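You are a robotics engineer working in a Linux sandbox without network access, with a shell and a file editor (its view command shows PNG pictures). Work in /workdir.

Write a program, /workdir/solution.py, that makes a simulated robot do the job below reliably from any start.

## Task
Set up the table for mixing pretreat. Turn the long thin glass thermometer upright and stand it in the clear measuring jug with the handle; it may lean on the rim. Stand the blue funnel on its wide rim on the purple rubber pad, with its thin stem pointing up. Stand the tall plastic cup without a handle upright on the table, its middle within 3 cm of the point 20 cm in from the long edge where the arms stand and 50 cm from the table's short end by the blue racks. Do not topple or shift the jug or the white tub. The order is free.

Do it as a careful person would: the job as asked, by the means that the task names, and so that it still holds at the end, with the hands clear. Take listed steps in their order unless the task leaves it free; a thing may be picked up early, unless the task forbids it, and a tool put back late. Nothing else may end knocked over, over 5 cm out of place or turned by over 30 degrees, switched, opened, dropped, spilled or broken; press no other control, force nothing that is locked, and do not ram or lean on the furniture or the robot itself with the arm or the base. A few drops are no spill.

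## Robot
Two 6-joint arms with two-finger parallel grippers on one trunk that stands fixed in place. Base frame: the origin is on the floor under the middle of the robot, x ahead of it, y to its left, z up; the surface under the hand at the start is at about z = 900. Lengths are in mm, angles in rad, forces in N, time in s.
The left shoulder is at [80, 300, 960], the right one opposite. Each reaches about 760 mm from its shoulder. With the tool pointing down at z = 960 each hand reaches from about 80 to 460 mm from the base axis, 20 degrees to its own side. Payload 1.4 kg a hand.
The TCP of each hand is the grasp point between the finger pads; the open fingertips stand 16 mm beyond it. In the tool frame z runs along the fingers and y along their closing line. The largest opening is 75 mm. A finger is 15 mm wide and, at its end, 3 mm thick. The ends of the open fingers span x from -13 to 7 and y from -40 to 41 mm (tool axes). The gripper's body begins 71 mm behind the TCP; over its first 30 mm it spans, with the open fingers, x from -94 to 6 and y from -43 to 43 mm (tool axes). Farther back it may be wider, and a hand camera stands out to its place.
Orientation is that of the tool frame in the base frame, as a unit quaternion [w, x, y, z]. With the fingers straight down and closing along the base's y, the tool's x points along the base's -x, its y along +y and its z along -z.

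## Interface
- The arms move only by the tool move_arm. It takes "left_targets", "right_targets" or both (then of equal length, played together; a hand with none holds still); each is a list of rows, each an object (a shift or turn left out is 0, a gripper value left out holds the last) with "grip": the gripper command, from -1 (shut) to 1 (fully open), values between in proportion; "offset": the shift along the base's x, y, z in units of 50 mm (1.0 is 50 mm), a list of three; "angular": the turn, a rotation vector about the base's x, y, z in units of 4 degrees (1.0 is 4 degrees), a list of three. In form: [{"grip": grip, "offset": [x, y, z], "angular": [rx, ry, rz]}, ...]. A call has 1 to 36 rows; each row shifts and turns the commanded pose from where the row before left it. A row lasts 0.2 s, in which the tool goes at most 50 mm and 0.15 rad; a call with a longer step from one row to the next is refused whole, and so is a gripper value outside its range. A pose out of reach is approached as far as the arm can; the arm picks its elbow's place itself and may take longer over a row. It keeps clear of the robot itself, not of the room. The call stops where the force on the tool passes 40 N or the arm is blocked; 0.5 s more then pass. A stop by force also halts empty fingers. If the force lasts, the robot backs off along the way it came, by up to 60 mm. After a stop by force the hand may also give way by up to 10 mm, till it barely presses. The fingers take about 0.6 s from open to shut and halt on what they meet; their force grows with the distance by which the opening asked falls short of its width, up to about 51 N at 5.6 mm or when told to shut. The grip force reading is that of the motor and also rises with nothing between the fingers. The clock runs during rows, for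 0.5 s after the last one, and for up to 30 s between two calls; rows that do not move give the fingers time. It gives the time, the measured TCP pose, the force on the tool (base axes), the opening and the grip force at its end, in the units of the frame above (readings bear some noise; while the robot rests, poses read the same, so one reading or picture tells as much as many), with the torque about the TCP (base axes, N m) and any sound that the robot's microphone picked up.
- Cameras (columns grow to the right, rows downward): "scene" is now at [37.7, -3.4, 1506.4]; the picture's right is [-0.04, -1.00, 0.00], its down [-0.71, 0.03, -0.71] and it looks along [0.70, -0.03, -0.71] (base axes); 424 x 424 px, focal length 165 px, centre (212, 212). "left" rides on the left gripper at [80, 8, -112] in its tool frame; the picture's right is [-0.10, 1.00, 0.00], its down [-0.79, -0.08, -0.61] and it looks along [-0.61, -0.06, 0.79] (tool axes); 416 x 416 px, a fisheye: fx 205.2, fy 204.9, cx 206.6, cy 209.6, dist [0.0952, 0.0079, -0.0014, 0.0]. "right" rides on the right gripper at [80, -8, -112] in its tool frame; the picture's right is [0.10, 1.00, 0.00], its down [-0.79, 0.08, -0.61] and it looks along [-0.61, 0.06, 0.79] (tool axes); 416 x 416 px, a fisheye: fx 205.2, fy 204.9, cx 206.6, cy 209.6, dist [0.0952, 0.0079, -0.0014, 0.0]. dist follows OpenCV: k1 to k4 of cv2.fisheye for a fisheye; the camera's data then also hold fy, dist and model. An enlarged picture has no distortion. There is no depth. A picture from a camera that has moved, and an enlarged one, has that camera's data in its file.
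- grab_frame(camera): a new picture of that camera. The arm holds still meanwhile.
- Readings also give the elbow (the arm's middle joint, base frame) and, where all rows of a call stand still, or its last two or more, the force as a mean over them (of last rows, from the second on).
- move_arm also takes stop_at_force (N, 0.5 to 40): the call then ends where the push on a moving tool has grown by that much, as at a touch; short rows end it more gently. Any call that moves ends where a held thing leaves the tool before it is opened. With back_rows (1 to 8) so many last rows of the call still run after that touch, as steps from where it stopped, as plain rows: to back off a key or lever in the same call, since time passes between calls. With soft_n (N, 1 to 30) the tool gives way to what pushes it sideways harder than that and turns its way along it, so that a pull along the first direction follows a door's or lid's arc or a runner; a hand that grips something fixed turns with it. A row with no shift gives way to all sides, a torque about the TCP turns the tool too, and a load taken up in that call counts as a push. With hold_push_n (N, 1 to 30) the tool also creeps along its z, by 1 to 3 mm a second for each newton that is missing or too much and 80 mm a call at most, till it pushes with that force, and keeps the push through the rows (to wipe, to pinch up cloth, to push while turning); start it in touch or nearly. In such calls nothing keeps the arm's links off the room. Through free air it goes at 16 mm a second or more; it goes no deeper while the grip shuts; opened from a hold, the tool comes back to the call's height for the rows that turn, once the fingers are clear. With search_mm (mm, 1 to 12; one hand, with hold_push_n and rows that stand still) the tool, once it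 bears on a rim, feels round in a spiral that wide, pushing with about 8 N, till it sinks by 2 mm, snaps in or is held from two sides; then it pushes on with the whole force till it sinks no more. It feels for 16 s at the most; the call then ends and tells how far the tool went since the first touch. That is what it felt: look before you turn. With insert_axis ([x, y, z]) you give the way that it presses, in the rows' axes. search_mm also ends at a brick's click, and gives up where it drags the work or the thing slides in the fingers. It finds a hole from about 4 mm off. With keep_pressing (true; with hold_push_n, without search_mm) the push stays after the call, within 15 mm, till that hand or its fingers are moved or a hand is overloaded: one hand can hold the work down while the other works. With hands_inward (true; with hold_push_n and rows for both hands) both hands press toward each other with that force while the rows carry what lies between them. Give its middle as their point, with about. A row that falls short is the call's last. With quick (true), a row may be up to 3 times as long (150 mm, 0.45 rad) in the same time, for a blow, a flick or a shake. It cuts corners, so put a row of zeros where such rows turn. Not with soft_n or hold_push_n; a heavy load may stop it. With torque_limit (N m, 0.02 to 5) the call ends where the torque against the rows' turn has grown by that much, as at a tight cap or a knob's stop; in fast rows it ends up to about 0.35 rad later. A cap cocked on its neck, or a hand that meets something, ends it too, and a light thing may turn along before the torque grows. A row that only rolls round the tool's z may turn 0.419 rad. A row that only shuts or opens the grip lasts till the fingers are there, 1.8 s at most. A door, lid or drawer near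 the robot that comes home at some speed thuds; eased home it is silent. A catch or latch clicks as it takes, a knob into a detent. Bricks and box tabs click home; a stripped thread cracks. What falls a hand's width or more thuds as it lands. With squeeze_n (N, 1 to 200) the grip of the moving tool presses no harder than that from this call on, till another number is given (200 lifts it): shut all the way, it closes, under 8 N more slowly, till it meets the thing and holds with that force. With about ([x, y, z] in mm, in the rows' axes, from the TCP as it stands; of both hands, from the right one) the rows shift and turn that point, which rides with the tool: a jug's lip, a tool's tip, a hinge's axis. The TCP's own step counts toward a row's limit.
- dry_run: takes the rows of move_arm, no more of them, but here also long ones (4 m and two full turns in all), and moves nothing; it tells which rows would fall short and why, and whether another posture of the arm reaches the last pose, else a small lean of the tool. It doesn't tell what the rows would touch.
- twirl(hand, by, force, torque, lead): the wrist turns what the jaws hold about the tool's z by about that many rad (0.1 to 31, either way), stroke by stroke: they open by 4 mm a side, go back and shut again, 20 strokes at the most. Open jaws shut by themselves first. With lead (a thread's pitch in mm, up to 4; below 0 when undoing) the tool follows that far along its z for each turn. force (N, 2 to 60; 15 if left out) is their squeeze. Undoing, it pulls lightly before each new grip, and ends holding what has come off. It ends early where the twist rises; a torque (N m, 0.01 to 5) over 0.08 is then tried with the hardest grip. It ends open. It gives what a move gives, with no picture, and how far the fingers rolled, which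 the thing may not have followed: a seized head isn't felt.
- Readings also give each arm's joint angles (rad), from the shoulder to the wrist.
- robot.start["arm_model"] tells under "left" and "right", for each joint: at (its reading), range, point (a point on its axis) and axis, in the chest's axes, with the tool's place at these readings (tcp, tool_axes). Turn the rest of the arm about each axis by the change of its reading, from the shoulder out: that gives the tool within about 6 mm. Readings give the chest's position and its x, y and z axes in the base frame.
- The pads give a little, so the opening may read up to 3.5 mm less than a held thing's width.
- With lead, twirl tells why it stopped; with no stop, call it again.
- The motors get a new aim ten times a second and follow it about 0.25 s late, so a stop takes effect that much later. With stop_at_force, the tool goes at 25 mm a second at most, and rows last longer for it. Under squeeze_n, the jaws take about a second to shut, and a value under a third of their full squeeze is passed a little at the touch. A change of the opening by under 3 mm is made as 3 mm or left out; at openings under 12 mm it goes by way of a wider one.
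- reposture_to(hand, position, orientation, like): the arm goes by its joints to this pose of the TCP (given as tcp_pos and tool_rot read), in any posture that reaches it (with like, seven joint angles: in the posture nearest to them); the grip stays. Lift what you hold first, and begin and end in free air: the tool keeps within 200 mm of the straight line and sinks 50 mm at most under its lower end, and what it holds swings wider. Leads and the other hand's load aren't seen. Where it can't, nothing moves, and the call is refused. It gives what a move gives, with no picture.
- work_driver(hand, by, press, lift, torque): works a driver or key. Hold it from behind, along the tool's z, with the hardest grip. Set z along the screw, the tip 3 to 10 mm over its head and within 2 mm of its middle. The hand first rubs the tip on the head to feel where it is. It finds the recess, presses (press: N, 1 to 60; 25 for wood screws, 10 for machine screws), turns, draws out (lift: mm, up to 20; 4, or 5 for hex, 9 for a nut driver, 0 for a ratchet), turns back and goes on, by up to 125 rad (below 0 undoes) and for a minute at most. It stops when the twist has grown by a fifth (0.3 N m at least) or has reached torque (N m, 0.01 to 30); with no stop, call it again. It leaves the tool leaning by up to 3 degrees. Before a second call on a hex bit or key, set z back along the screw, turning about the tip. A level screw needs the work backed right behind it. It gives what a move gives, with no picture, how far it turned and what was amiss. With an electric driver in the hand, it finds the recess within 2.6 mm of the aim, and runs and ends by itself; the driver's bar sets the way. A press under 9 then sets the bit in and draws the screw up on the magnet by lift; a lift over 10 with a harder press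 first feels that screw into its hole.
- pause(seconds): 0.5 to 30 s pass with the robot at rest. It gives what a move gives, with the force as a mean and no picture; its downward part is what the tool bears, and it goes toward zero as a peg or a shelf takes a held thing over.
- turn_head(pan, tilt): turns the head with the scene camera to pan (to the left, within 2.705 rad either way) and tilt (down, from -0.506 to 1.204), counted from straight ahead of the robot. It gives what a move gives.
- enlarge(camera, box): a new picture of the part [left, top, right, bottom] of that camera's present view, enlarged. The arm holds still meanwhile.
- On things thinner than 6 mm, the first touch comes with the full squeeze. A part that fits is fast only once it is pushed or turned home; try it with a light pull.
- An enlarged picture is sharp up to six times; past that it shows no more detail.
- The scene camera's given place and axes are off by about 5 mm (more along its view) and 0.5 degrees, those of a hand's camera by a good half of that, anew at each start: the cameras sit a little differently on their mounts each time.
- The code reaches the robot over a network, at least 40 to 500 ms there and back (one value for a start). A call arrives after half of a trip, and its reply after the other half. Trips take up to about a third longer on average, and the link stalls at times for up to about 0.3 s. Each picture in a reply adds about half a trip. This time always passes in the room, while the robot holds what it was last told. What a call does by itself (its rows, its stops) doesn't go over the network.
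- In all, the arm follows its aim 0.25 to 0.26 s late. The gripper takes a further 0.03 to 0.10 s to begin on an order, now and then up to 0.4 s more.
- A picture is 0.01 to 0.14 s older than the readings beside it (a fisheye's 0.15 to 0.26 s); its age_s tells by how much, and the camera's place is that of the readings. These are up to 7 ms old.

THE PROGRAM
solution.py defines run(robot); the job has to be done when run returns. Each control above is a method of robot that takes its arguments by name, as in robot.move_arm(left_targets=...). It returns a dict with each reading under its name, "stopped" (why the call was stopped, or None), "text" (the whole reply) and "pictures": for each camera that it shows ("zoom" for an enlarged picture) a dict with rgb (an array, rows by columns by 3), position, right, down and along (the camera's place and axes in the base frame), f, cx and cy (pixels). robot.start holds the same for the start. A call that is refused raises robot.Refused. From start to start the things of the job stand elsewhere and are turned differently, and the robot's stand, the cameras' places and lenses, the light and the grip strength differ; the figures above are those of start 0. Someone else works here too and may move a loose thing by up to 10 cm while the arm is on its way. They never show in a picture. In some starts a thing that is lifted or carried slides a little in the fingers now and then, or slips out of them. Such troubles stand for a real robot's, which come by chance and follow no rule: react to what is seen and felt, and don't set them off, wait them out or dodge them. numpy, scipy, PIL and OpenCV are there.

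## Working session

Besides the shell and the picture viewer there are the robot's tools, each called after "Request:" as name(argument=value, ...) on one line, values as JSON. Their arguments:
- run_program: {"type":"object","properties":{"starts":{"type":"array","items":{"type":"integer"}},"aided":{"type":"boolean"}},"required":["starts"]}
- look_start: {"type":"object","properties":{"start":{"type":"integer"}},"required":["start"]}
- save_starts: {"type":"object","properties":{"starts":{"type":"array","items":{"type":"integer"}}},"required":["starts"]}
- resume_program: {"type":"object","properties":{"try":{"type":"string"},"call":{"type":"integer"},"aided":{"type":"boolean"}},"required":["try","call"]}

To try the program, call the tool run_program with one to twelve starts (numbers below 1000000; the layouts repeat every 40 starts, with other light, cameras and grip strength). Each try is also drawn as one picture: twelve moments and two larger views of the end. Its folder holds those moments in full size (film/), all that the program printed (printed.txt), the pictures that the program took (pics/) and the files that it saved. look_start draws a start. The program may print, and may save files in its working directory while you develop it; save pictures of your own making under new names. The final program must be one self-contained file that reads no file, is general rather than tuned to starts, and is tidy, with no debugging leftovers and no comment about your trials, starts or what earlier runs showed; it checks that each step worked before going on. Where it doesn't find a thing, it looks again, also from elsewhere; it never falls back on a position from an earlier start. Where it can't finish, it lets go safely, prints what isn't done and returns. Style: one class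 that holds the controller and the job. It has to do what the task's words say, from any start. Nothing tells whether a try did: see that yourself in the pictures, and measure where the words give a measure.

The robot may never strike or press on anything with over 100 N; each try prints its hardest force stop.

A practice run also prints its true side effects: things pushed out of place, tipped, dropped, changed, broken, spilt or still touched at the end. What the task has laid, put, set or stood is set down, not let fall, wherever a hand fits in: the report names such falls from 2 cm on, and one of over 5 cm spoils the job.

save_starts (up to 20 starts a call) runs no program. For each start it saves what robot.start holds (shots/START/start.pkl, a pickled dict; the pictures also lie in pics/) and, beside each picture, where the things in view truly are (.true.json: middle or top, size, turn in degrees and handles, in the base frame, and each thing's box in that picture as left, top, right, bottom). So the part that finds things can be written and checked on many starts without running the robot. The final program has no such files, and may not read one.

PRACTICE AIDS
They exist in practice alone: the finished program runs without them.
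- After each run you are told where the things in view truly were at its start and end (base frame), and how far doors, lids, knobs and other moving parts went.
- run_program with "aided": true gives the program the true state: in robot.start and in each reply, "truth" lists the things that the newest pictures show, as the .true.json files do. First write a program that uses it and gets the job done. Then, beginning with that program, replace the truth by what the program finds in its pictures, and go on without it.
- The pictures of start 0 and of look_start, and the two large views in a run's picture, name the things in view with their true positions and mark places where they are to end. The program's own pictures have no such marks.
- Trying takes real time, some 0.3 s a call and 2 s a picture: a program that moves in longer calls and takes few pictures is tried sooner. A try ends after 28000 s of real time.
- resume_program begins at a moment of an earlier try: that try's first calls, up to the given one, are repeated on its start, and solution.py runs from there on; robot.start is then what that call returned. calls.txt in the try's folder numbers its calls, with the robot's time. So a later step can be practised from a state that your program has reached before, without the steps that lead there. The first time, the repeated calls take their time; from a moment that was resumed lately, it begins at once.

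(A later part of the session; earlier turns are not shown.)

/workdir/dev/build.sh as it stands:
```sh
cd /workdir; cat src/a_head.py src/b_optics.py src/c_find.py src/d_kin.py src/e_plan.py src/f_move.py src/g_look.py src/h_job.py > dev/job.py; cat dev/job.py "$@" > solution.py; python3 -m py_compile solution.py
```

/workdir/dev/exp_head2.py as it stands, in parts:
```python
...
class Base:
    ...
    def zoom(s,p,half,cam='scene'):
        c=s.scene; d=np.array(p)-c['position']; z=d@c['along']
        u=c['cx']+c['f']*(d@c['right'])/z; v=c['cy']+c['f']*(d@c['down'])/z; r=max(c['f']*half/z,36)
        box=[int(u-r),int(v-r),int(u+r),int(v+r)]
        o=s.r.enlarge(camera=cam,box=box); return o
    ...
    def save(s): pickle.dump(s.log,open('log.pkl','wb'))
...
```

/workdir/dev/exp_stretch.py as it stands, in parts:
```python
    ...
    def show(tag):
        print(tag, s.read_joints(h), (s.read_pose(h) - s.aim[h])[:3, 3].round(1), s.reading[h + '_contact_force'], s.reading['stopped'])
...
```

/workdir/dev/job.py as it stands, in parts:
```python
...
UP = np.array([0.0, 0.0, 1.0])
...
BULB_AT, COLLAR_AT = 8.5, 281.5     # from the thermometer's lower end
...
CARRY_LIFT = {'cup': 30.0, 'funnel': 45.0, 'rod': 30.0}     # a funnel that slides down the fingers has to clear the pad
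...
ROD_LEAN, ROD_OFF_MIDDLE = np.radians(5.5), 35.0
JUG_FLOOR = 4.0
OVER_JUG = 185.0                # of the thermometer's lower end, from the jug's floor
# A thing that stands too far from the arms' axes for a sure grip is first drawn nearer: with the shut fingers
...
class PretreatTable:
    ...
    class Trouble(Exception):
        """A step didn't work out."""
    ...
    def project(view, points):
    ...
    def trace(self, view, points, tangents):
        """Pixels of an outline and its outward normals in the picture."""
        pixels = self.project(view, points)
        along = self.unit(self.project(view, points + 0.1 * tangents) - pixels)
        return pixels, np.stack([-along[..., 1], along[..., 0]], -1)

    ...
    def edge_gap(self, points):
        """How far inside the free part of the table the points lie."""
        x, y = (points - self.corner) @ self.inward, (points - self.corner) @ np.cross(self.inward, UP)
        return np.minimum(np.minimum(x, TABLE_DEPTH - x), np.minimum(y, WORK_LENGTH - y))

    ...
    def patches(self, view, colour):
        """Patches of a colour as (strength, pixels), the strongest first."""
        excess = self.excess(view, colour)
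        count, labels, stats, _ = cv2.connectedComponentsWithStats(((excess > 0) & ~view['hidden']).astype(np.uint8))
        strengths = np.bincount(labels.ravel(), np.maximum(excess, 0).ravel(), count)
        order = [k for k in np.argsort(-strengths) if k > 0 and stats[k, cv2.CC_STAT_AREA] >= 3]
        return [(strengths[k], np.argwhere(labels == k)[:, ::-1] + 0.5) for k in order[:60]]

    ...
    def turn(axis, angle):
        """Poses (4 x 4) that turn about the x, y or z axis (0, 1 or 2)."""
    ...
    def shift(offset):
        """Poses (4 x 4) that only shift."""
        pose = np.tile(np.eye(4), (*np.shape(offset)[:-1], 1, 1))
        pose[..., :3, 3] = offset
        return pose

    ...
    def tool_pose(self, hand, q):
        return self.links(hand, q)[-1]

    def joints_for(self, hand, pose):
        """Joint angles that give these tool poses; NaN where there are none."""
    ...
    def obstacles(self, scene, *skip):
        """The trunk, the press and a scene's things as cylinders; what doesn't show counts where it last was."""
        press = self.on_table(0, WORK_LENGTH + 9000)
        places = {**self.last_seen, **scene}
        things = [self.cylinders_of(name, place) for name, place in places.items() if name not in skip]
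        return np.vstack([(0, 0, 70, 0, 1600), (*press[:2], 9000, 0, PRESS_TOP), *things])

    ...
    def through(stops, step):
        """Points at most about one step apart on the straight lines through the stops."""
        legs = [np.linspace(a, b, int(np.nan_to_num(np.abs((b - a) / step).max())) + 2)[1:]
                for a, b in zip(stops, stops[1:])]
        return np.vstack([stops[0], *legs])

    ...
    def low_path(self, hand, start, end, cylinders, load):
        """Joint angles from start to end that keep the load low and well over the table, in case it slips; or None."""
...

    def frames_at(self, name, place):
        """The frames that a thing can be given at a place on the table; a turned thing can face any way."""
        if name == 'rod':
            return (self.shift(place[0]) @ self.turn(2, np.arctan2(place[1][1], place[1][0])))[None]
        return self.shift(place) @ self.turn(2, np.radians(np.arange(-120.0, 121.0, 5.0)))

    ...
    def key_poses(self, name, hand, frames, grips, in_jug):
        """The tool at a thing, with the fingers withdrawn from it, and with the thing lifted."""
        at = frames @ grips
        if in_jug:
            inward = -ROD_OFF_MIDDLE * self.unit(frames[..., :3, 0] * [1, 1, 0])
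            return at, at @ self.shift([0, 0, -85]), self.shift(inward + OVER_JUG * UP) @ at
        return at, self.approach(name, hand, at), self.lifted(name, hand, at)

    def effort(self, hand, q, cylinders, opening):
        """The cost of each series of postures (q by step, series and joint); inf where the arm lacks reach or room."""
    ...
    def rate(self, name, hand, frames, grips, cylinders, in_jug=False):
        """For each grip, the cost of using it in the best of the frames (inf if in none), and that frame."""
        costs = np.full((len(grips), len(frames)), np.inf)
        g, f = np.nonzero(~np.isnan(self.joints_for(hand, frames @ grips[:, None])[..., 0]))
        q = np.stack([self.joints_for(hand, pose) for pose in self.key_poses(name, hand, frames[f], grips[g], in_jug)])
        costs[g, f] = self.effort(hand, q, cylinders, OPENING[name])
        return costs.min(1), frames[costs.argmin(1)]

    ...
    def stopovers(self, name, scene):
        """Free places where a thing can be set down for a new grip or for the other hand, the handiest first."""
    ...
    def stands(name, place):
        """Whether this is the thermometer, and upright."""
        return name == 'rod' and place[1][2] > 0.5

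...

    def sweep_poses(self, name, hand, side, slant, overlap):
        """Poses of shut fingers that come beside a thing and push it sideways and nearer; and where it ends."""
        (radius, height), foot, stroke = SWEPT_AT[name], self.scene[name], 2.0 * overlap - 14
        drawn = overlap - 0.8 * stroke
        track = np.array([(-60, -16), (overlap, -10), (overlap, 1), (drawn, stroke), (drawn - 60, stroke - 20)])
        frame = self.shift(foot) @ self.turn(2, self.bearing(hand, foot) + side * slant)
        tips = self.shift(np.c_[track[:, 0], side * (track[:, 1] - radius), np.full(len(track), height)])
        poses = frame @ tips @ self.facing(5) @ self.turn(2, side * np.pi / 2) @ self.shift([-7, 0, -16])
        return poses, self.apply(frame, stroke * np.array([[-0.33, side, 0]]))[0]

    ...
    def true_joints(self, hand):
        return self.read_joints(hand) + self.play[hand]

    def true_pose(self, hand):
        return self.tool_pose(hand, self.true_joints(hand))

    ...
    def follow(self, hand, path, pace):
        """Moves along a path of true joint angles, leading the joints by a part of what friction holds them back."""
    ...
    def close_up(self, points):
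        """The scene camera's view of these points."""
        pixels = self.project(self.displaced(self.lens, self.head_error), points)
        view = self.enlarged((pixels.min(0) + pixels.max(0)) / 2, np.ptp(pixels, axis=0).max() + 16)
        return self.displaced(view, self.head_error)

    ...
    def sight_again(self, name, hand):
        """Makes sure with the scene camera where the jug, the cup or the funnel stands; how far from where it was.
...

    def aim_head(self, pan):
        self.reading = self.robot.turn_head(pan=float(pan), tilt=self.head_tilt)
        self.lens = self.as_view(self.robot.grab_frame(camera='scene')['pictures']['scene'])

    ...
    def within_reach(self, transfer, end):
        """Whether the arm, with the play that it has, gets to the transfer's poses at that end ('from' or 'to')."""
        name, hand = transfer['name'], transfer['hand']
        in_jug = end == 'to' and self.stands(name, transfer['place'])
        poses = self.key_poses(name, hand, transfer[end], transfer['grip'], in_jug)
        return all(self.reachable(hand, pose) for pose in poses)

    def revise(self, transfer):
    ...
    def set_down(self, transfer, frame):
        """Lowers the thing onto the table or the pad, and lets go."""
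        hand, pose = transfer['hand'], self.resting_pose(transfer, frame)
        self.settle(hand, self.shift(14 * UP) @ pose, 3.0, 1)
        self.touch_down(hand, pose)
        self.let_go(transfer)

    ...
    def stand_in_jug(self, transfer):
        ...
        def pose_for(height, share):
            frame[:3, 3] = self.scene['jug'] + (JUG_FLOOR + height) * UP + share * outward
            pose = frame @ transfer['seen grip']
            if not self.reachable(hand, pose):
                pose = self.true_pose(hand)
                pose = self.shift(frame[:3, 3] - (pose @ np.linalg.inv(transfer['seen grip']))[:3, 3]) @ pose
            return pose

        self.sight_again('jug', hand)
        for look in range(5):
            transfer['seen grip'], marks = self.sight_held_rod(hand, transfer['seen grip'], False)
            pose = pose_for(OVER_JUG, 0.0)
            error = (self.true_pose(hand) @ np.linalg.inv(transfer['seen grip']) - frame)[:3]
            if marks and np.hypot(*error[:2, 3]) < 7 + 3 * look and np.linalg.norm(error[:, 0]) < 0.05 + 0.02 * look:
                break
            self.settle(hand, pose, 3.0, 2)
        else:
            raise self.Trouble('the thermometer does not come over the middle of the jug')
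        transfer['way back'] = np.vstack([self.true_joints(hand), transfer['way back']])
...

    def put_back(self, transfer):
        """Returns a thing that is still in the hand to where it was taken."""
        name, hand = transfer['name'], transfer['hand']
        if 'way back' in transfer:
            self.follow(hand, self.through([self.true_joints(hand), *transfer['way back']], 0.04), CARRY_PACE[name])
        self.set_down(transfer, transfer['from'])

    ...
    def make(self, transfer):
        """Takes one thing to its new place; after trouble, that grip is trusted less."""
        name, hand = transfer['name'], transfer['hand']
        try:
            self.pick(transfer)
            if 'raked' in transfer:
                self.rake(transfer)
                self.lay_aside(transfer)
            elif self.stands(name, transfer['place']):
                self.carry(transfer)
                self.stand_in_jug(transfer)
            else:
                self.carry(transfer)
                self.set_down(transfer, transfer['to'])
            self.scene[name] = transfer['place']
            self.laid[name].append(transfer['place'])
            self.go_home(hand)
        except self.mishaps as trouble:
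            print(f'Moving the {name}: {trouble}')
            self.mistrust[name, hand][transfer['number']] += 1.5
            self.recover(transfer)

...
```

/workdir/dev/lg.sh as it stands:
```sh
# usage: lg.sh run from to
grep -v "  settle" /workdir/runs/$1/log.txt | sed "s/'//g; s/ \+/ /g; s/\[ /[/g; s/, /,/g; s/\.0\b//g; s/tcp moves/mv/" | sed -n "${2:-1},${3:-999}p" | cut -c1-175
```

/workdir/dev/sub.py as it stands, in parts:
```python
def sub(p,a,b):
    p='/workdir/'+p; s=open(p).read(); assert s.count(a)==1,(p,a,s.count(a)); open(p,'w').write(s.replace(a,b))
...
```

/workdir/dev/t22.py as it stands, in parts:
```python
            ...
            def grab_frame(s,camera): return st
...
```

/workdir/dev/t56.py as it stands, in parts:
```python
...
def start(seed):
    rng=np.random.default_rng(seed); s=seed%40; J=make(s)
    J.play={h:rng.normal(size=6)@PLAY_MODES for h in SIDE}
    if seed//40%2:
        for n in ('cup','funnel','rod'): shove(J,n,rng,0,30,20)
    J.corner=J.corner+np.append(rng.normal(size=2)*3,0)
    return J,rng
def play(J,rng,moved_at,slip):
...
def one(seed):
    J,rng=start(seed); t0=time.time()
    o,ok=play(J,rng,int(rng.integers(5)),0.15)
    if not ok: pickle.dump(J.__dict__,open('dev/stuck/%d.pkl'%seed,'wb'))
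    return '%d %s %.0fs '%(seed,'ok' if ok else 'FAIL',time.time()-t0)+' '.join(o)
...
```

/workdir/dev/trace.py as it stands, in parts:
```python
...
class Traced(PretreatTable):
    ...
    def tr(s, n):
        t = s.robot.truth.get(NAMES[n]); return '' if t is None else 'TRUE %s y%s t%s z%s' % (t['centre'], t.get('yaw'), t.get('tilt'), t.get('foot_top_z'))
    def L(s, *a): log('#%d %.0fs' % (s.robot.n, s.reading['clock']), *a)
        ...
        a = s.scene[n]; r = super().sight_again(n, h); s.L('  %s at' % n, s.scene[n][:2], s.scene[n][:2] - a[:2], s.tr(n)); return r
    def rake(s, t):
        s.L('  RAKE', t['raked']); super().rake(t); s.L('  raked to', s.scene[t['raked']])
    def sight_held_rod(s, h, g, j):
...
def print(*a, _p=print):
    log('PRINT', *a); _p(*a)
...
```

View /workdir/dev/v6019.png

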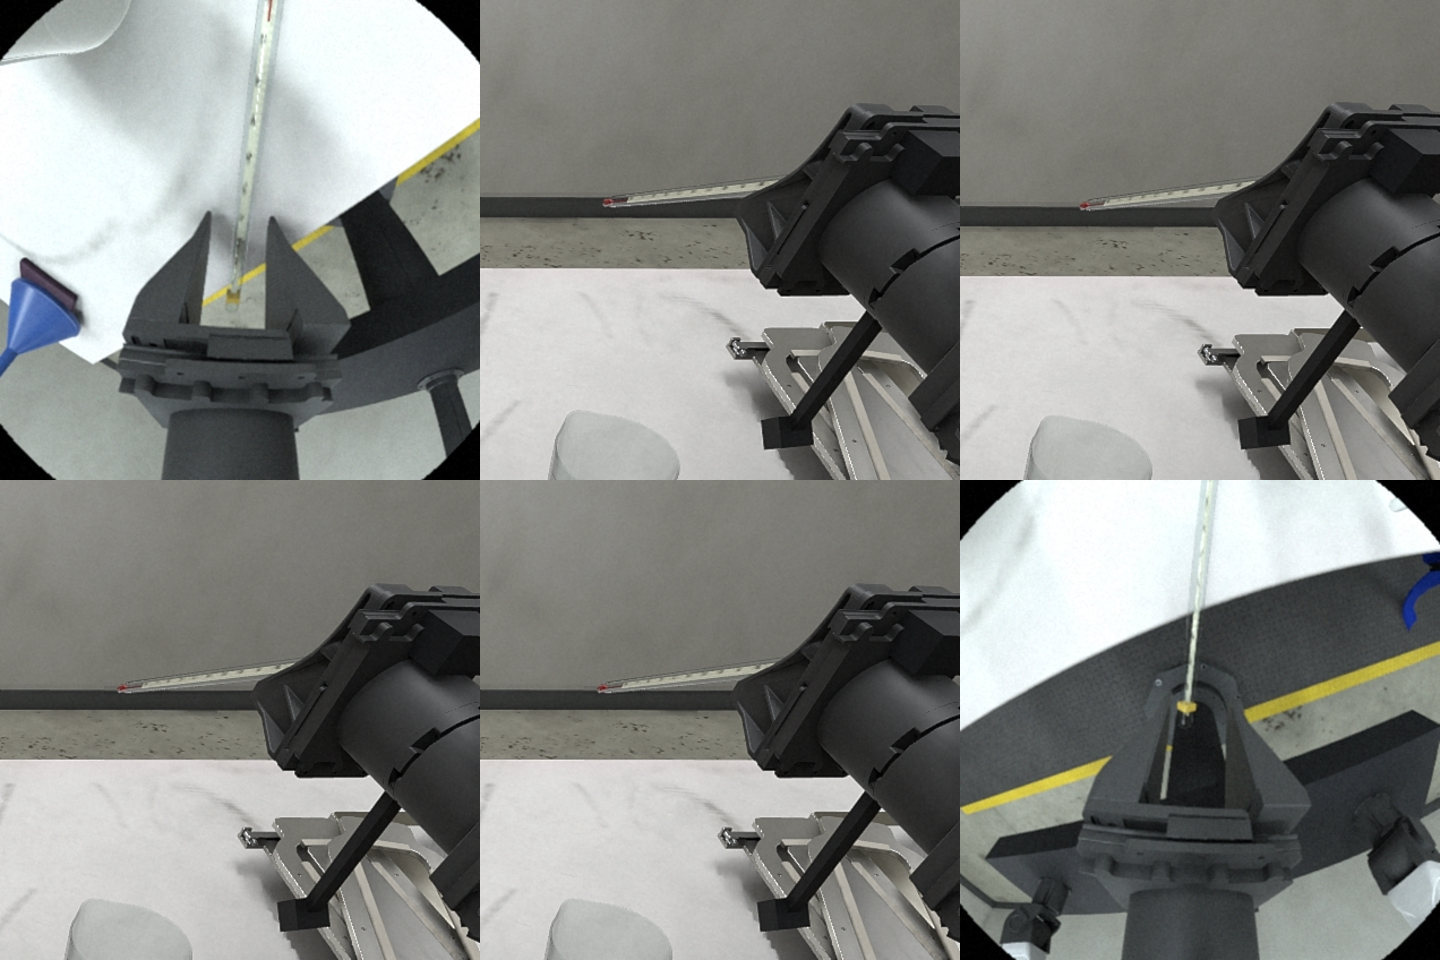

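```bash
cd /workdir && sed -n 119,143p runs/059_start6019/calls.txt | tr '\n' ';'; echo; sh dev/lg.sh 050_start4017 | grep -B9 -A4 "does not come over" | cut -c1-170; cat > solution.py <<'E'
def run(robot):
    r = robot.enlarge(camera='scene', box=[170, 110, 370, 310])
    print(r['right_tcp_pos'], r['right_tool_rot'], r['right_width'], r['right_joint angles'])
    print([t for t in r.get('truth', []) if 'thermo' in t['name']])
    r = robot.grab_frame(camera='right')
    print([t for t in r.get('truth', []) if 'thermo' in t['name']])
E
```

```text
119 231.3 s grab_frame;120 235.5 s move_arm;121 237.4 s move_arm;122 246.2 s move_arm;123 249.5 s move_arm;124 249.6 s enlarge;125 249.8 s enlarge;126 250.9 s move_arm;127 251.1 s enlarge;128 252.0 s move_arm;129 252.1 s enlarge;130 253.0 s move_arm;131 253.2 s enlarge;132 254.1 s move_arm;133 254.2 s enlarge;134 255.1 s move_arm;135 262.9 s move_arm;136 265.6 s move_arm;137 266.5 s move_arm;138 267.7 s move_arm;139 269.4 s move_arm;140 277.2 s move_arm;141 278.7 s move_arm;142 279.5 s reposture_to;143 279.6 s enlarge;
#118 240s touch True [523.4 -133.1 917.5] err [1.5 -0.9 2.9] calls 2
#119 240s sight [0.3 1.3 -1.2 3. 1.4 -3.2] [-0.5 -2.2] [yellow] [57.] mv [0.3 0.4 1.4] 
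#120 245s shut w 9.9 29.7
#124 256s jug at [708.5 -330.2] [7.4 -3.1] 
#125 256s rod [0. 0. 0.] [0. 0.] 0 end-jug [-9.2 3.5 186.5] way [-8.8 0.3] mid [686. -326.2 1236. ] 
#128 259s rod [0. 0. 0.] [0. 0.] 0 end-jug [-0.6 -0.8 187.8] way [-9. 0.1] mid [694.4 -330.8 1237.1] 
#130 260s rod [0. 0. 0.] [0. 0.] 0 end-jug [-1. 0.7 188. ] way [-9. 0.2] mid [694. -329.3 1237.4] 
#132 261s rod [0. 0. 0.] [0. 0.] 0 end-jug [-0.8 -0.3 186.7] way [-8.8 0.1] mid [694.5 -330.5 1236.1] 
#134 262s rod [0. 0. 0.] [0. 0.] 0 end-jug [-1. 0.7 188. ] way [-9. 0.2] mid [694. -329.3 1237.4] 
PRINT Moving the rod: the thermometer does not come over the middle of the jug
#135 263s RECOVER None []
PRINT While backing out: the right arm stopped: stopped in row 28 (right hand): the held thing left the tool; the commanded pose is now the measured one
#144 279s SURVEY {pad: [640,198,912,10,99,0],rod: [564,-376,905,2,100,0],funnel: [706,-91,900],cup: [740,204,900],jug: [709,-331,900],tub: [1031,-99,900]} []
#144 279s MAKE rod right cost 2.8 tilt 75 [227.1 1.7 12.4] to [571.5 -425.5 905. -0.5 0.9 0. ]
```

Request:
resume_program(try="059_start6019", call=122, aided=true)

```text
start 6019: the program crashed; ended at 246 s after 1 calls; force stops 0; side effects: thermometer is still touched; picture: runs/060_start6019/film.png
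truly, at the start (base frame, mm): lab thermometer middle [474.0, -21.0, 905.0], turned 128.0 degrees; measuring jug middle [509.0, -260.0, 972.0], turned -157.0 degrees; funnel middle [705.0, -36.0, 962.0], turned 38.0 degrees; rubber pad middle [527.0, 326.0, 906.0], turned -84.0 degrees; plastic cup middle [780.0, 225.0, 970.0], turned 175.0 degrees; white table far end top [780.0, -20.0, 900.0], turned 0.0 degrees; white ink tub middle [937.0, 76.0, 954.0], turned 176.0 degrees; sleeve hoop middle [527.0, -604.0, 989.0], turned -16.0 degrees; sleeve hoop middle [543.0, -610.0, 974.0], turned 0.0 degrees
truly, at the end (base frame, mm): lab thermometer middle [608.0, -297.0, 1224.0], turned 167.0 degrees; measuring jug middle [509.0, -260.0, 972.0], turned -157.0 degrees; funnel middle [525.0, 334.0, 974.0], turned 74.0 degrees; rubber pad middle [527.0, 326.0, 906.0], turned -84.0 degrees; plastic cup middle [598.0, -12.0, 970.0], turned 92.0 degrees; white table far end top [780.0, -20.0, 900.0], turned 0.0 degrees; white ink tub middle [937.0, 76.0, 954.0], turned 176.0 degrees; sleeve hoop middle [527.0, -604.0, 989.0], turned -16.0 degrees; sleeve hoop middle [543.0, -610.0, 974.0], turned 0.0 degrees
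Traceback (most recent call last):
  File "solution.py", line 3, in run
    print(r['right_tcp_pos'], r['right_tool_rot'], r['right_width'], r['right_joint angles'])
          ~^^^^^^^^^^^^^^^^^
KeyError: 'right_tcp_pos'
```

Request:
resume_program(try="059_start6019", call=123, aided=true)

```text
start 6019: the program crashed; ended at 250 s after 1 calls; force stops 0; side effects: thermometer is still touched; picture: runs/061_start6019/film.png
truly, at the start (base frame, mm): lab thermometer middle [474.0, -21.0, 905.0], turned 128.0 degrees; measuring jug middle [509.0, -260.0, 972.0], turned -157.0 degrees; funnel middle [705.0, -36.0, 962.0], turned 38.0 degrees; rubber pad middle [527.0, 326.0, 906.0], turned -84.0 degrees; plastic cup middle [780.0, 225.0, 970.0], turned 175.0 degrees; white table far end top [780.0, -20.0, 900.0], turned 0.0 degrees; white ink tub middle [937.0, 76.0, 954.0], turned 176.0 degrees; sleeve hoop middle [527.0, -604.0, 989.0], turned -16.0 degrees; sleeve hoop middle [543.0, -610.0, 974.0], turned 0.0 degrees
truly, at the end (base frame, mm): lab thermometer middle [577.0, -250.0, 1299.0], turned -167.0 degrees; measuring jug middle [509.0, -260.0, 972.0], turned -157.0 degrees; funnel middle [525.0, 334.0, 974.0], turned 74.0 degrees; rubber pad middle [527.0, 326.0, 906.0], turned -84.0 degrees; plastic cup middle [605.0, -4.0, 970.0], turned 98.0 degrees; white ink tub middle [937.0, 76.0, 954.0], turned 176.0 degrees
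Traceback (most recent call last):
  File "solution.py", line 3, in run
    print(r['right_tcp_pos'], r['right_tool_rot'], r['right_width'], r['right_joint angles'])
          ~^^^^^^^^^^^^^^^^^
KeyError: 'right_tcp_pos'
```

```bash
cd /workdir && cp clean_058.py solution.py; ls -t runs | head -2
```

```text
061_start6019
060_start6019
```

```bash
cd /workdir && ls runs/060_start6019 runs/060_start6019/film runs/061_start6019/film runs/060_start6019/pics | tr '\n' ' '; python3 - <<'E'
from PIL import Image
import glob
fs=[sorted(glob.glob(f'runs/{r}_start6019/pics/*zoom.png'))[-1] for r in ('060','061')]+['runs/059_start6019/pics/129_zoom.png']
W=Image.new('RGB',(1440,480))
for k,f in enumerate(fs): W.paste(Image.open(f).convert('RGB').resize((480,480)),(480*k,0))
W.save('dev/v6019b.png')
E
sh dev/build.sh dev/trace.py
```

```text
runs/060_start6019: calls.txt film film.png pics printed.txt solution.py  runs/060_start6019/film: 00_0s.png 01_19s.png 02_41s.png 03_58s.png 04_84s.png 05_98s.png 06_120s.png 07_135s.png 08_162s.png 09_187s.png 10_220s.png 11_246s.png  runs/060_start6019/pics: 150_zoom.json 150_zoom.png  runs/061_start6019/film: 00_237s.png 01_237s.png 02_237s.png 03_237s.png 04_237s.png 05_237s.png 06_250s.png 07_250s.png 08_250s.png 09_250s.png 10_250s.png 11_250s.png 
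```

View /workdir/dev/v6019b.png

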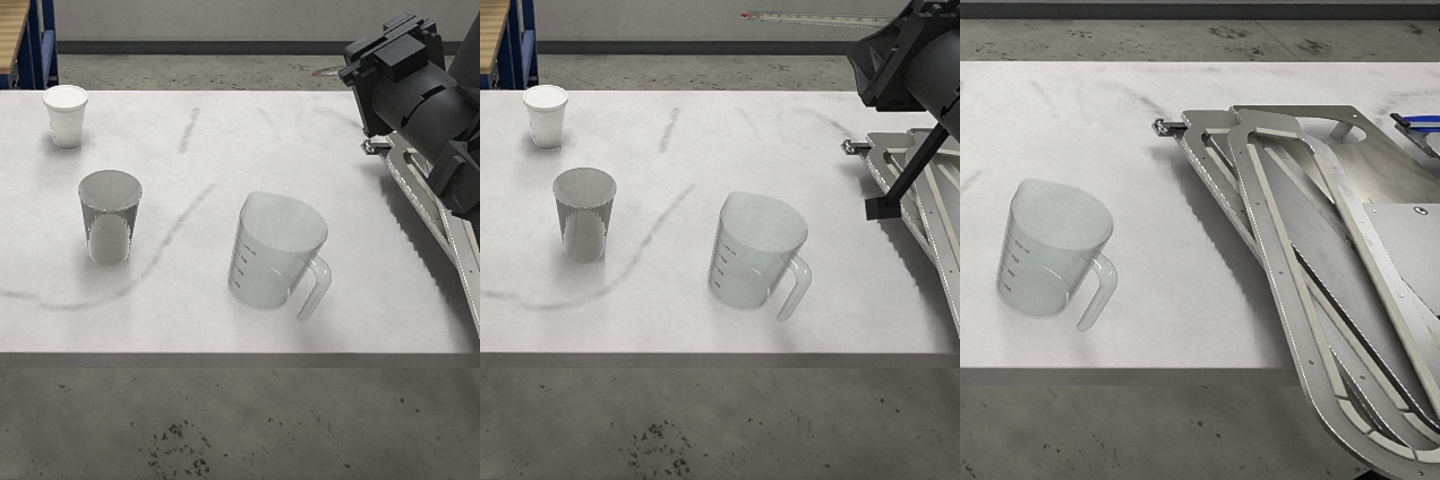

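```bash
cd /workdir && cp clean_058.py solution.py && grep -n "def patches" -A24 src/c_find.py; sed -n 1,40p src/d_kin.py | grep -n "def \|\"\"\""; grep -n "def clearance" -A22 src/d_kin.py; grep -n "def clearest" -A16 src/d_kin.py; cat dev/t56.py | head -50
```

```text
64:    def patches(self, view, colour):
65-        """Patches of a colour as (strength, pixels), the strongest first."""
66-        excess = self.excess(view, colour)
67-        count, labels, stats, _ = cv2.connectedComponentsWithStats(((excess > 0) & ~view['hidden']).astype(np.uint8))
68-        strengths = np.bincount(labels.ravel(), np.maximum(excess, 0).ravel(), count)
69-        order = [k for k in np.argsort(-strengths) if k > 0 and stats[k, cv2.CC_STAT_AREA] >= 3]
70-        return [(strengths[k], np.argwhere(labels == k)[:, ::-1] + 0.5) for k in order[:60]]
71-
72-    def rank_places(self, view, name, feet):
73-        """How well the outline of an upright cup, jug or tub shows with its foot at each of these places."""
74-        (r0, _), (r1, height), (rim, top) = PROFILE[name][0], PROFILE[name][1], PROFILE[name][-1]
75-        offset = view['eye'] - feet
76-        bearing = np.arctan2(offset[:, 1], offset[:, 0])[:, None]
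77-        radius_at_eye = r0 + (r1 - r0) / height * offset[:, 2:]
78-        half = np.arccos(np.clip(radius_at_eye / np.hypot(offset[:, :1], offset[:, 1:2]), -1, 1))
79-        around = np.linspace(0, 2 * np.pi, 16, endpoint=False)
80-        up = np.linspace(0.08, 0.88, 7)[:, None]
81-        base = bearing + half * np.linspace(-1, 1, 9)
82-        wall = [(out * (r0 + (r1 - r0) * up) + height * up * UP, out * (r1 - r0) + height * UP + 0 * up)
83-                for out in (self.heading(bearing + half), self.heading(bearing - half))]
84-        rings = [(r0 * self.heading(base), self.heading(base + np.pi / 2)),
85-                 (rim * self.heading(bearing + around) + top * UP, self.heading(bearing + around + np.pi / 2))]
86-        points, tangents = (np.concatenate(column, axis=1) for column in zip(*wall, *rings))
87-        return self.support(view, feet[:, None] + points, tangents, 0.9, 0.38 * (name == 'jug'))
88-
4:    def turn(axis, angle):
5:        """Poses (4 x 4) that turn about the x, y or z axis (0, 1 or 2)."""
14:    def shift(offset):
15:        """Poses (4 x 4) that only shift."""
21:    def apply(pose, points):
25:    def mount(hand):
26:        """Where the arm's first axis meets the height of its shoulder."""
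30:    def home(hand):
33:    def bearing(self, hand, points):
37:    def remoteness(self, point):
38:        """How far the point is from the first axis of the nearer arm, and which arm that is."""
121:    def clearance(self, hand, q, cylinders, opening, load=None):
122-        """The least gap that arm, hand and load (balls in the tool frame) leave to the things and the table."""
123-        elbow, forearm, wrist, tool = self.links(hand, q)
124-        fingers = FINGER_BALLS + [0, opening / 2, 0, 0]
125-        balls = np.vstack([fingers, fingers * [1, -1, 1, 1], HAND_BALLS] + ([] if load is None else [load]))
126-        arm = [elbow + (forearm - elbow) * k for k in (0, 0.25, 0.5, 0.75, 1)] + [(forearm + wrist) / 2]
127-        centres = np.concatenate([self.apply(tool, balls[:, :3]), np.stack(arm, -3)[..., :3, 3]], -2)
128-        radii = np.append(balls[:, 3], [ARM_RADIUS] * len(arm))
129-        over_table = centres[..., 2] - radii - TABLE_Z + 5
130-        over_table[..., [0, 1, len(fingers), len(fingers) + 1]] += 30
131-        over_table[..., 2 * len(fingers) + len(HAND_BALLS):len(balls)] += 15
132-        return np.minimum(self.gaps(centres, radii, cylinders), over_table.min(-1))
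133-
134-    def clearest(self, hand, paths, cylinders, opening, load=None):
135-        """The first of these paths (arrays of joint angles) that keeps well clear, else the best clear one, or None."""
136-        best, best_gap = None, -8.0
137-        for path in paths:
138-            if not np.isnan(path).any():
139-                gaps = self.clearance(hand, path, cylinders, opening, load)
140-                moves = np.diff(self.tool_pose(hand, path)[:, :3, 3], axis=0)
141-                travel = np.append(0, np.linalg.norm(moves, axis=1).cumsum())
142-                needed = np.minimum(np.minimum(gaps[0] + 0.1 * travel, gaps[-1] + 0.1 * (travel[-1] - travel)) - 4, 22)
143-                if (gaps >= needed).all():
134:    def clearest(self, hand, paths, cylinders, opening, load=None):
135-        """The first of these paths (arrays of joint angles) that keeps well clear, else the best clear one, or None."""
136-        best, best_gap = None, -8.0
137-        for path in paths:
138-            if not np.isnan(path).any():
139-                gaps = self.clearance(hand, path, cylinders, opening, load)
140-                moves = np.diff(self.tool_pose(hand, path)[:, :3, 3], axis=0)
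141-                travel = np.append(0, np.linalg.norm(moves, axis=1).cumsum())
142-                needed = np.minimum(np.minimum(gaps[0] + 0.1 * travel, gaps[-1] + 0.1 * (travel[-1] - travel)) - 4, 22)
143-                if (gaps >= needed).all():
144-                    return path
145-                if gaps.min() > 4 and (gaps - needed).min() > best_gap:
146-                    best, best_gap = path, (gaps - needed).min()
147-        return best
148-
149-    @staticmethod
150-    def through(stops, step):
exec(open('dev/t42.py').read().split("def one")[0])
import itertools, copy
PretreatTable.low_path_=PretreatTable.low_path
def quick(self,hand,a,b,cyl,load):
    if np.isnan([a,b]).any(): return None
    p=self.free_path(hand,a,b,cyl,10,load)
    return p if p is not None else self.low_path_(hand,a,b,cyl,load)
PretreatTable.low_path=quick
def free(J,n,p,margin):
    h=J.handle; J.handle=J.true_handle; r=J.room_for(n,p,J.scene); J.handle=h; return r>margin
def shove(J,n,rng,lo,hi,margin=8):
    for _ in range(60):
        d=rng.uniform(lo,hi)*J.heading(rng.uniform(0,2*np.pi)); p=J.scene[n]
        q=(p[0]+d,J.heading(np.arctan2(p[1][1],p[1][0])+rng.normal()*0.1)) if n=='rod' else np.append((p+d)[:2],900)
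        if free(J,n,q,margin): J.scene[n]=q; return True
def start(seed):
    rng=np.random.default_rng(seed); s=seed%40; J=make(s)
    J.play={h:rng.normal(size=6)@PLAY_MODES for h in SIDE}
    if seed//40%2:
        for n in ('cup','funnel','rod'): shove(J,n,rng,0,30,20)
    J.corner=J.corner+np.append(rng.normal(size=2)*3,0)
    return J,rng
def play(J,rng,moved_at,slip):
    o=[]; names=('cup','funnel','rod'); sweeps=dict.fromkeys(M.FAR,16); count=dict.fromkeys(names,12)
    for k in range(45):
        if not names: return o,True
        sw=J.next_sweep([n for n in names if sweeps.get(n)]); m=sw or J.choose(tuple(n for n in names if count[n]>0))
        if m is None: o.append('STUCK'); return o,False
        n=m['name']
        if k==moved_at and shove(J,n,rng,40,100): o.append('MOVED-'+n[0]); J.mistrust[n,m['hand']][m.get('number',0)]+=1.5*(not sw); continue
        if sw:
            sweeps[n]-=1
            for slant,overlap in itertools.product(np.radians(np.arange(-9,20,3)),range(14,46,2)):
                poses,place=J.sweep_poses(n,sw['hand'],sw['side'],slant,overlap)
                if np.allclose(poses,sw['poses']): J.scene[n]=place; break
            o.append('sw'+n[0]); continue
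        count[n]-=1
        if 'raked' in m:
            n=m['raked']; _,(r,)=J.rate_rakes(n,m['hand'],m['grip'][None]); J.scene[n]=r[2]; o.append('RAKE'+n[0]); continue
        if rng.uniform()<slip:
            p=J.carry_path(m,J.scene); F=(J.tool_pose(m['hand'],p)@np.linalg.inv(m['grip']))[rng.integers(len(p))]
            if n=='rod':
                way=J.heading(np.arctan2(F[1,0],F[0,0])+rng.normal()*0.3); mid=F[:3,3]+150*F[:3,0]+rng.normal(size=3)*30; q=(np.append(mid[:2],905)-150*way,way)
            else: q=np.append(F[:2,3]+rng.normal(size=2)*10,900)
            if free(J,n,q,0):
                J.scene[n]=q; J.mistrust[n,m['hand']][m['number']]+=1.5; o.append('SLIP-'+n[0]); names=names if n in names else (*names,n); continue
        dest=J.destination(n,J.scene); final=dest is not None and np.allclose(np.hstack(dest),np.hstack(m['place']))
        o.append(n[0]+m['hand'][0]+('' if final else '*')); J.scene[n]=m['place']; J.laid[n].append(m['place'])
        if n=='rod' and final and rng.uniform()<0.6: J.scene[n]=(m['place'][0],np.array([0.6,0,0.8]))
        names=tuple(x for x in names if x!=n)+(() if final else (n,))
```

```bash
cd /workdir && python3 - <<'E'
import sys; sys.path.insert(0,'dev')
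from sub import *
sub('src/e_plan.py',"""        costs = np.full((len(grips), len(frames)), np.inf)
        g, f = np.nonzero(~np.isnan(self.joints_for(hand, frames @ grips[:, None])[..., 0]))
""","""        costs, poses = np.full((len(grips), len(frames)), np.inf), frames @ grips[:, None]
        usable = ~np.isnan(self.joints_for(hand, poses)[..., 0])
        if name == 'rod' and not in_jug:        # it may overhang, but the fingertips need the table under them
            usable &= self.edge_gap((poses @ self.shift([0, 0, 16]))[..., :3, 3]) > 4
        g, f = np.nonzero(usable)
""")
sub('src/e_plan.py',"""    def frames_at(self, name, place):
""",'''    def swung(self, grip, angle):
        """The grip once the thermometer has swung that far about the jaws' closing line, its bulb from the hand."""
        return grip @ self.shift([0, 0, 12]) @ self.turn(1, np.sign(grip[1, 1]) * angle) @ self.shift([0, 0, -12])

    def frames_at(self, name, place):
''')
sub('src/e_plan.py',"""    def sweep_poses(self, name, hand, side, slant, overlap):
""",'''    def descents(self, hand, grip, swing):
        """Free places for a thermometer that has swung in the fingers, each with the joint angles that lower it there.

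        It comes down aslant on its bulb, so that the table turns it back into the grip.
        """
        cylinders, shares = self.obstacles(self.scene, 'rod'), np.linspace(1, 0, 7)
        for slope in np.minimum(swing, LAYING_SLOPES):
            heights = self.shift(np.outer(CARRY_LIFT['rod'] + shares * grip[0, 3] * np.sin(slope), UP))
            for place in self.stopovers('rod', self.scene):
                frames = self.frames_at('rod', place)
                q = self.joints_for(hand, heights @ frames @ self.swung(grip, shares * (swing - slope)))
                if not np.isnan(q).any() and self.effort(hand, q[:, None], cylinders, 10)[0] < 8:
                    if np.isfinite(self.rate('rod', hand, frames, grip[None], cylinders)[0][0]):
                        yield place, q

    def sweep_poses(self, name, hand, side, slant, overlap):
''')
sub('src/a_head.py',"JUG_FLOOR = 4.0\n","MAX_SWING = np.radians(15.0)    # of the thermometer in the fingers; beyond it, it is laid down and taken anew\nLAYING_SLOPES = np.radians([30.0, 45.0])\nJUG_FLOOR = 4.0\n")
sub('src/g_look.py',"""    def aim_head(self, pan):
""",'''    def sight_swing(self, hand, grip):
        """How far the scene camera sees the held thermometer swung in the fingers; 0 if its bulb doesn't show."""
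        swings = np.radians(np.arange(-14.0, 125.0))
        frames = self.true_pose(hand) @ np.linalg.inv(self.swung(grip, swings))
        bulbs = (frames @ self.shift([BULB_AT, 0, 0]))[:, :3, 3]
        view = self.close_up(np.vstack([bulbs + 20 * UP, bulbs - 20 * UP]))
        scales = view['focal'][0] / np.linalg.norm(bulbs - view['eye'], axis=1)
        weights = np.zeros(len(swings))
        for strength, pixels in self.patches(view, 'red'):
            misses = np.linalg.norm(self.project(view, bulbs) - pixels.mean(0), axis=1) / scales
            likeness = np.minimum(strength / scales ** 2, 10) * (len(pixels) < 300 * scales ** 2)
            weights = np.maximum(weights, likeness * np.exp(-2 * (misses / 45) ** 2))
        near = (swings < MAX_SWING - 0.05) & (weights > 0.5 * weights.max())
        return swings[weights.argmax()] if weights.max() > 2 and not near.any() else 0.0

    def aim_head(self, pan):
''')
sub('src/h_job.py',"""        self.sight_again('jug', hand)
        for look in range(5):
""","""        if swing := self.sight_swing(hand, transfer['seen grip']):
            transfer['swing'] = swing
            raise self.Trouble('the thermometer has swung round in the fingers')
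        self.sight_again('jug', hand)
        for look in range(5):
""")
sub('src/h_job.py',"""    def put_back(self, transfer):
""",'''    def lay_swung(self, transfer):
        """Lays a thermometer that has swung in the fingers on a free place; whether there was a way to one."""
        hand, grip, swing = transfer['hand'], transfer['seen grip'], transfer['swing']
        cylinders, load = self.obstacles(self.scene, 'rod'), self.load('rod', self.swung(grip, swing))
        for place, q in itertools.islice(self.descents(hand, grip, swing), 12):
            path = self.low_path(hand, self.true_joints(hand), q[0], cylinders, load)
            if path is not None:
                self.follow(hand, path, 0.6)
                self.follow(hand, self.through(q, 0.04), 0.25)
                self.set_down(transfer, self.frames_at('rod', place)[0])
                return True
        return False

    def put_back(self, transfer):
''')
sub('src/h_job.py',"""        name, hand = transfer['name'], transfer['hand']
        if 'way back' in transfer:
""","""        name, hand = transfer['name'], transfer['hand']
        if 'swing' in transfer and self.lay_swung(transfer):
            return
        if 'way back' in transfer:
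""")
sub('src/h_job.py',"""            self.mistrust[name, hand][transfer['number']] += 1.5
""","""            apart = np.linalg.norm((self.grips[name] - transfer['grip'])[:, :3, 3], axis=1)
            self.mistrust[name, hand] += 0.7 * (apart < 15)
            self.mistrust[name, hand][transfer['number']] += 0.8
""")
sub('src/h_job.py','after trouble, that grip is trusted less."""','after trouble, that grip and those near it are trusted less."""')
sub('dev/trace.py',"    def rake(s, t):\n","""    def sight_swing(s, h, g):
        r = super().sight_swing(h, g); s.L('  swing %.0f' % np.degrees(r), s.tr('rod')); return r
    def lay_swung(s, t):
        s.L('  LAY SWUNG'); r = super().lay_swung(t); s.L('  laid', r); return r
    def rake(s, t):
""")
E
sh dev/build.sh dev/trace.py; cp solution.py dev/traced_next.py; cp clean_058.py solution.py; awk 'length>120' dev/job.py; sed -n 1,22p dev/t42.py; sed -n 51,80p dev/t56.py; nproc
```

```text
exec(open('dev/t35.py').read().split("for s in map")[0])
import job as M
PretreatTable.choose=M.PretreatTable.choose
from multiprocessing import Pool
def one(a):
    s,seed=a
    J=make(s); o=[]; names=('cup','funnel','rod'); rng=np.random.default_rng(seed*100+s)
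    if seed:
        for _ in range(50):
            p=J.scene['cup']+rng.uniform(50,100)*J.heading(rng.uniform(0,2*np.pi))
            if J.room_for('cup',p,J.scene)>25 and J.remoteness(p)[0]>760: J.scene['cup']=p; break
        else: return None
    if all(J.remoteness(J.scene[n])[0]<J.sweep_limit[n]-12 for n in M.FAR): return None
    J.sweep_limit={k:v-12 for k,v in J.sweep_limit.items()}
    o.append('D%d/%d E%d'%(J.remoteness(J.scene['cup'])[0],J.remoteness(J.scene['funnel'])[0],J.edge_gap(J.scene['cup'])))
    for k in range(14):
        if all(J.remoteness(J.scene[n])[0]<=M.FAR[n]+10 for n in M.FAR): break
        if sw:=J.next_sweep([n for n in names if n in M.FAR]):
            n=sw['name']; best=None
            import itertools
            for slant,overlap in itertools.product(np.radians(np.arange(-9,20,3)),range(14,46,2)):
                poses,place=J.sweep_poses(n,sw['hand'],sw['side'],slant,overlap)
    o.append('LONG'); return o,False
def one(seed):
    J,rng=start(seed); t0=time.time()
    o,ok=play(J,rng,int(rng.integers(5)),0.15)
    if not ok: pickle.dump(J.__dict__,open('dev/stuck/%d.pkl'%seed,'wb'))
    return '%d %s %.0fs '%(seed,'ok' if ok else 'FAIL',time.time()-t0)+' '.join(o)
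if __name__=='__main__':
    with Pool(2) as p:
        for r in p.imap_unordered(one,range(int(sys.argv[1]),int(sys.argv[2])) if len(sys.argv)==3 else list(map(int,sys.argv[1:]))): print(r,flush=True)
2
```

```bash
cd /workdir && cat > dev/t58.py <<'E'
# lay-down of a swung thermometer: is there a place and a path?
exec(open('dev/t56.py').read().split("def one(seed)")[0])
def one(seed):
    J,rng=start(seed); got=[]
    choose=J.choose
    class Done(Exception): pass
    def spy(names):
        t=choose(names)
        if t and 'raked' not in t and J.stands(t['name'],t['place']): got.append(t); raise Done
        return t
    J.choose=spy
    try: play(J,rng,99,0)
    except Done: pass
    if not got: return '%d none'%seed
    t=got[0]; h,g=t['hand'],t['grip']; q0=J.joints_for(h,J.key_poses('rod',h,t['to'],g,True)[2]); o=[]
    cyl=J.obstacles(J.scene,'rod')
    for s in (20,45,70,95):
        t0=time.time(); sw=np.radians(s); load=J.load('rod',J.swung(g,sw)); r='NO'
        for k,(place,q) in enumerate(itertools.islice(J.descents(h,g,sw),12)):
            p=J.low_path_(h,q0,q[0],cyl,load)
            if p is not None:
                F=J.tool_pose(h,q[0])@np.linalg.inv(J.swung(g,sw)); r='k%d z%d b%d e%d'%(k,F[2,3]-900,np.degrees(np.arcsin(F[2,0])),J.edge_gap(place[0]+150*place[1])); break
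        o.append('%d:%s %.0fs'%(s,r,time.time()-t0))
    return '%d %s at%d t%d fl%d | '%(seed,h[0],g[0,3],np.degrees(np.arctan2(-g[2,2],g[0,2])),g[1,1]<0)+' | '.join(o)
if __name__=='__main__':
    with Pool(2) as p:
        for r in p.imap_unordered(one,range(int(sys.argv[1]),int(sys.argv[2]))): print(r,flush=True)
E
head -12 dev/t35.py; export OMP_NUM_THREADS=1 OPENBLAS_NUM_THREADS=1; timeout 560 python3 dev/t58.py 0 24
```

```text
import sys; sys.argv=[sys.argv[0]]+sys.argv[1:]
exec(open('dev/t13.py').read().split("if __name__")[0])
def stats(J,h,p,load,cyl):
    if p is None: return 'None'
    T=J.tool_pose(h,p); off,tw=J.steps(T) if hasattr(J,'steps') else (np.diff(T[:,:3,3],axis=0),Rotation.from_matrix(T[1:,:3,:3]@np.swapaxes(T[:-1,:3,:3],1,2)).as_rotvec())
    w=np.maximum(np.linalg.norm(off,axis=1)/50,np.linalg.norm(tw,axis=1)/.15)
    mid=J.apply(T,load[:,:3]).mean(-2); H=mid[1:,2]-900; E=J.edge_gap(mid)[1:]; g=J.clearance(h,p,cyl,10,load)
    return 'res %.2f '%np.minimum(p-JOINT_LOW,JOINT_HIGH-p).min()+'rows %4.1f meanH %3.0f maxH %3.0f minE %4.0f over %.1f gap %3.0f/%3.0f/%3.0f'%(w.sum(),H@w/w.sum(),H.max(),E.min(),w@(E<30+H/4),g[0],g[3:-3].min(),g[-1])
for s in map(int,sys.argv[1:]):
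    J=make(s); names=('cup','funnel','rod')
    for k in range(7):
        m=J.next_transfer(names)
1 r at230 t90 fl0 | 20:NO 0s | 45:NO 0s | 70:k0 z34 b29 e60 1s | 95:k0 z34 b45 e60 1s
0 r at226 t74 fl0 | 20:k0 z34 b20 e120 1s | 45:NO 0s | 70:k0 z33 b30 e145 1s | 95:k0 z33 b30 e60 1s
3 l at255 t90 fl0 | 20:NO 0s | 45:NO 0s | 70:k0 z34 b29 e223 1s | 95:k0 z34 b30 e163 1s
2 r at257 t103 fl0 | 20:k0 z35 b20 e120 1s | 45:k0 z36 b29 e120 1s | 70:k0 z36 b29 e120 1s | 95:k0 z36 b30 e223 1s
4 r at205 t90 fl0 | 20:k0 z35 b19 e120 1s | 45:k0 z35 b29 e120 1s | 70:k0 z36 b44 e120 1s | 95:k0 z36 b44 e120 1s
5 r at205 t90 fl0 | 20:NO 0s | 45:NO 0s | 70:k0 z34 b30 e60 0s | 95:NO 0s
6 r at201 t74 fl0 | 20:NO 0s | 45:NO 0s | 70:NO 0s | 95:NO 0s
7 r at232 t103 fl0 | 20:k0 z35 b20 e163 1s | 45:k0 z36 b29 e163 1s | 70:k0 z36 b30 e163 1s | 95:k0 z36 b30 e163 1s
8 l at201 t74 fl0 | 20:k0 z34 b19 e60 1s | 45:NO 0s | 70:k0 z34 b29 e163 1s | 95:k0 z34 b29 e163 1s
9 r at232 t103 fl0 | 20:NO 0s | 45:k0 z36 b29 e185 1s | 70:k0 z36 b29 e163 1s | 95:k0 z36 b30 e163 1s
10 r at230 t90 fl0 | 20:NO 0s | 45:NO 0s | 70:k0 z36 b29 e60 2s | 95:k0 z36 b44 e60 1s
11 r at207 t103 fl0 | 20:k0 z35 b20 e163 1s | 45:k0 z36 b30 e163 1s | 70:k0 z36 b29 e163 1s | 95:k0 z36 b30 e163 1s
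12 r at205 t90 fl0 | 20:NO 0s | 45:NO 0s | 70:k0 z35 b29 e239 1s | 95:NO 0s
13 r at207 t103 fl0 | 20:NO 0s | 45:NO 0s | 70:k0 z37 b29 e163 1s | 95:k0 z37 b29 e163 1s
14 r at257 t103 fl0 | 20:k0 z35 b20 e163 1s | 45:k0 z36 b30 e163 1s | 70:k0 z36 b29 e163 1s | 95:k0 z36 b29 e163 1s
16 r at232 t103 fl0 | 20:NO 0s | 45:k0 z36 b30 e163 1s | 70:k0 z36 b29 e163 1s | 95:k0 z36 b29 e163 1s
15 r at255 t90 fl0 | 20:k0 z34 b19 e144 1s | 45:k0 z34 b29 e145 1s | 70:k0 z34 b29 e163 1s | 95:k0 z34 b30 e163 1s
17 r at205 t90 fl0 | 20:k0 z35 b19 e120 1s | 45:k0 z35 b29 e144 1s | 70:k0 z35 b29 e144 1s | 95:k0 z35 b29 e144 1s
19 r at205 t90 fl0 | 20:NO 0s | 45:NO 0s | 70:NO 0s | 95:NO 0s
18 r at205 t90 fl0 | 20:k0 z35 b19 e60 1s | 45:k0 z35 b29 e180 1s | 70:k0 z35 b29 e180 1s | 95:k0 z36 b44 e180 1s
20 r at205 t90 fl0 | 20:k0 z35 b19 e60 1s | 45:NO 0s | 70:k0 z35 b29 e163 0s | 95:k0 z35 b29 e163 0s
21 l at201 t74 fl0 | 20:k0 z34 b19 e155 1s | 45:NO 0s | 70:NO 0s | 95:k0 z34 b29 e240 1s
22 r at205 t90 fl0 | 20:NO 0s | 45:NO 0s | 70:k0 z34 b30 e60 1s | 95:k0 z34 b45 e60 1s
23 r at205 t90 fl0 | 20:k0 z34 b19 e120 1s | 45:k0 z34 b29 e163 1s | 70:k0 z34 b29 e163 1s | 95:k0 z34 b29 e163 0s
```

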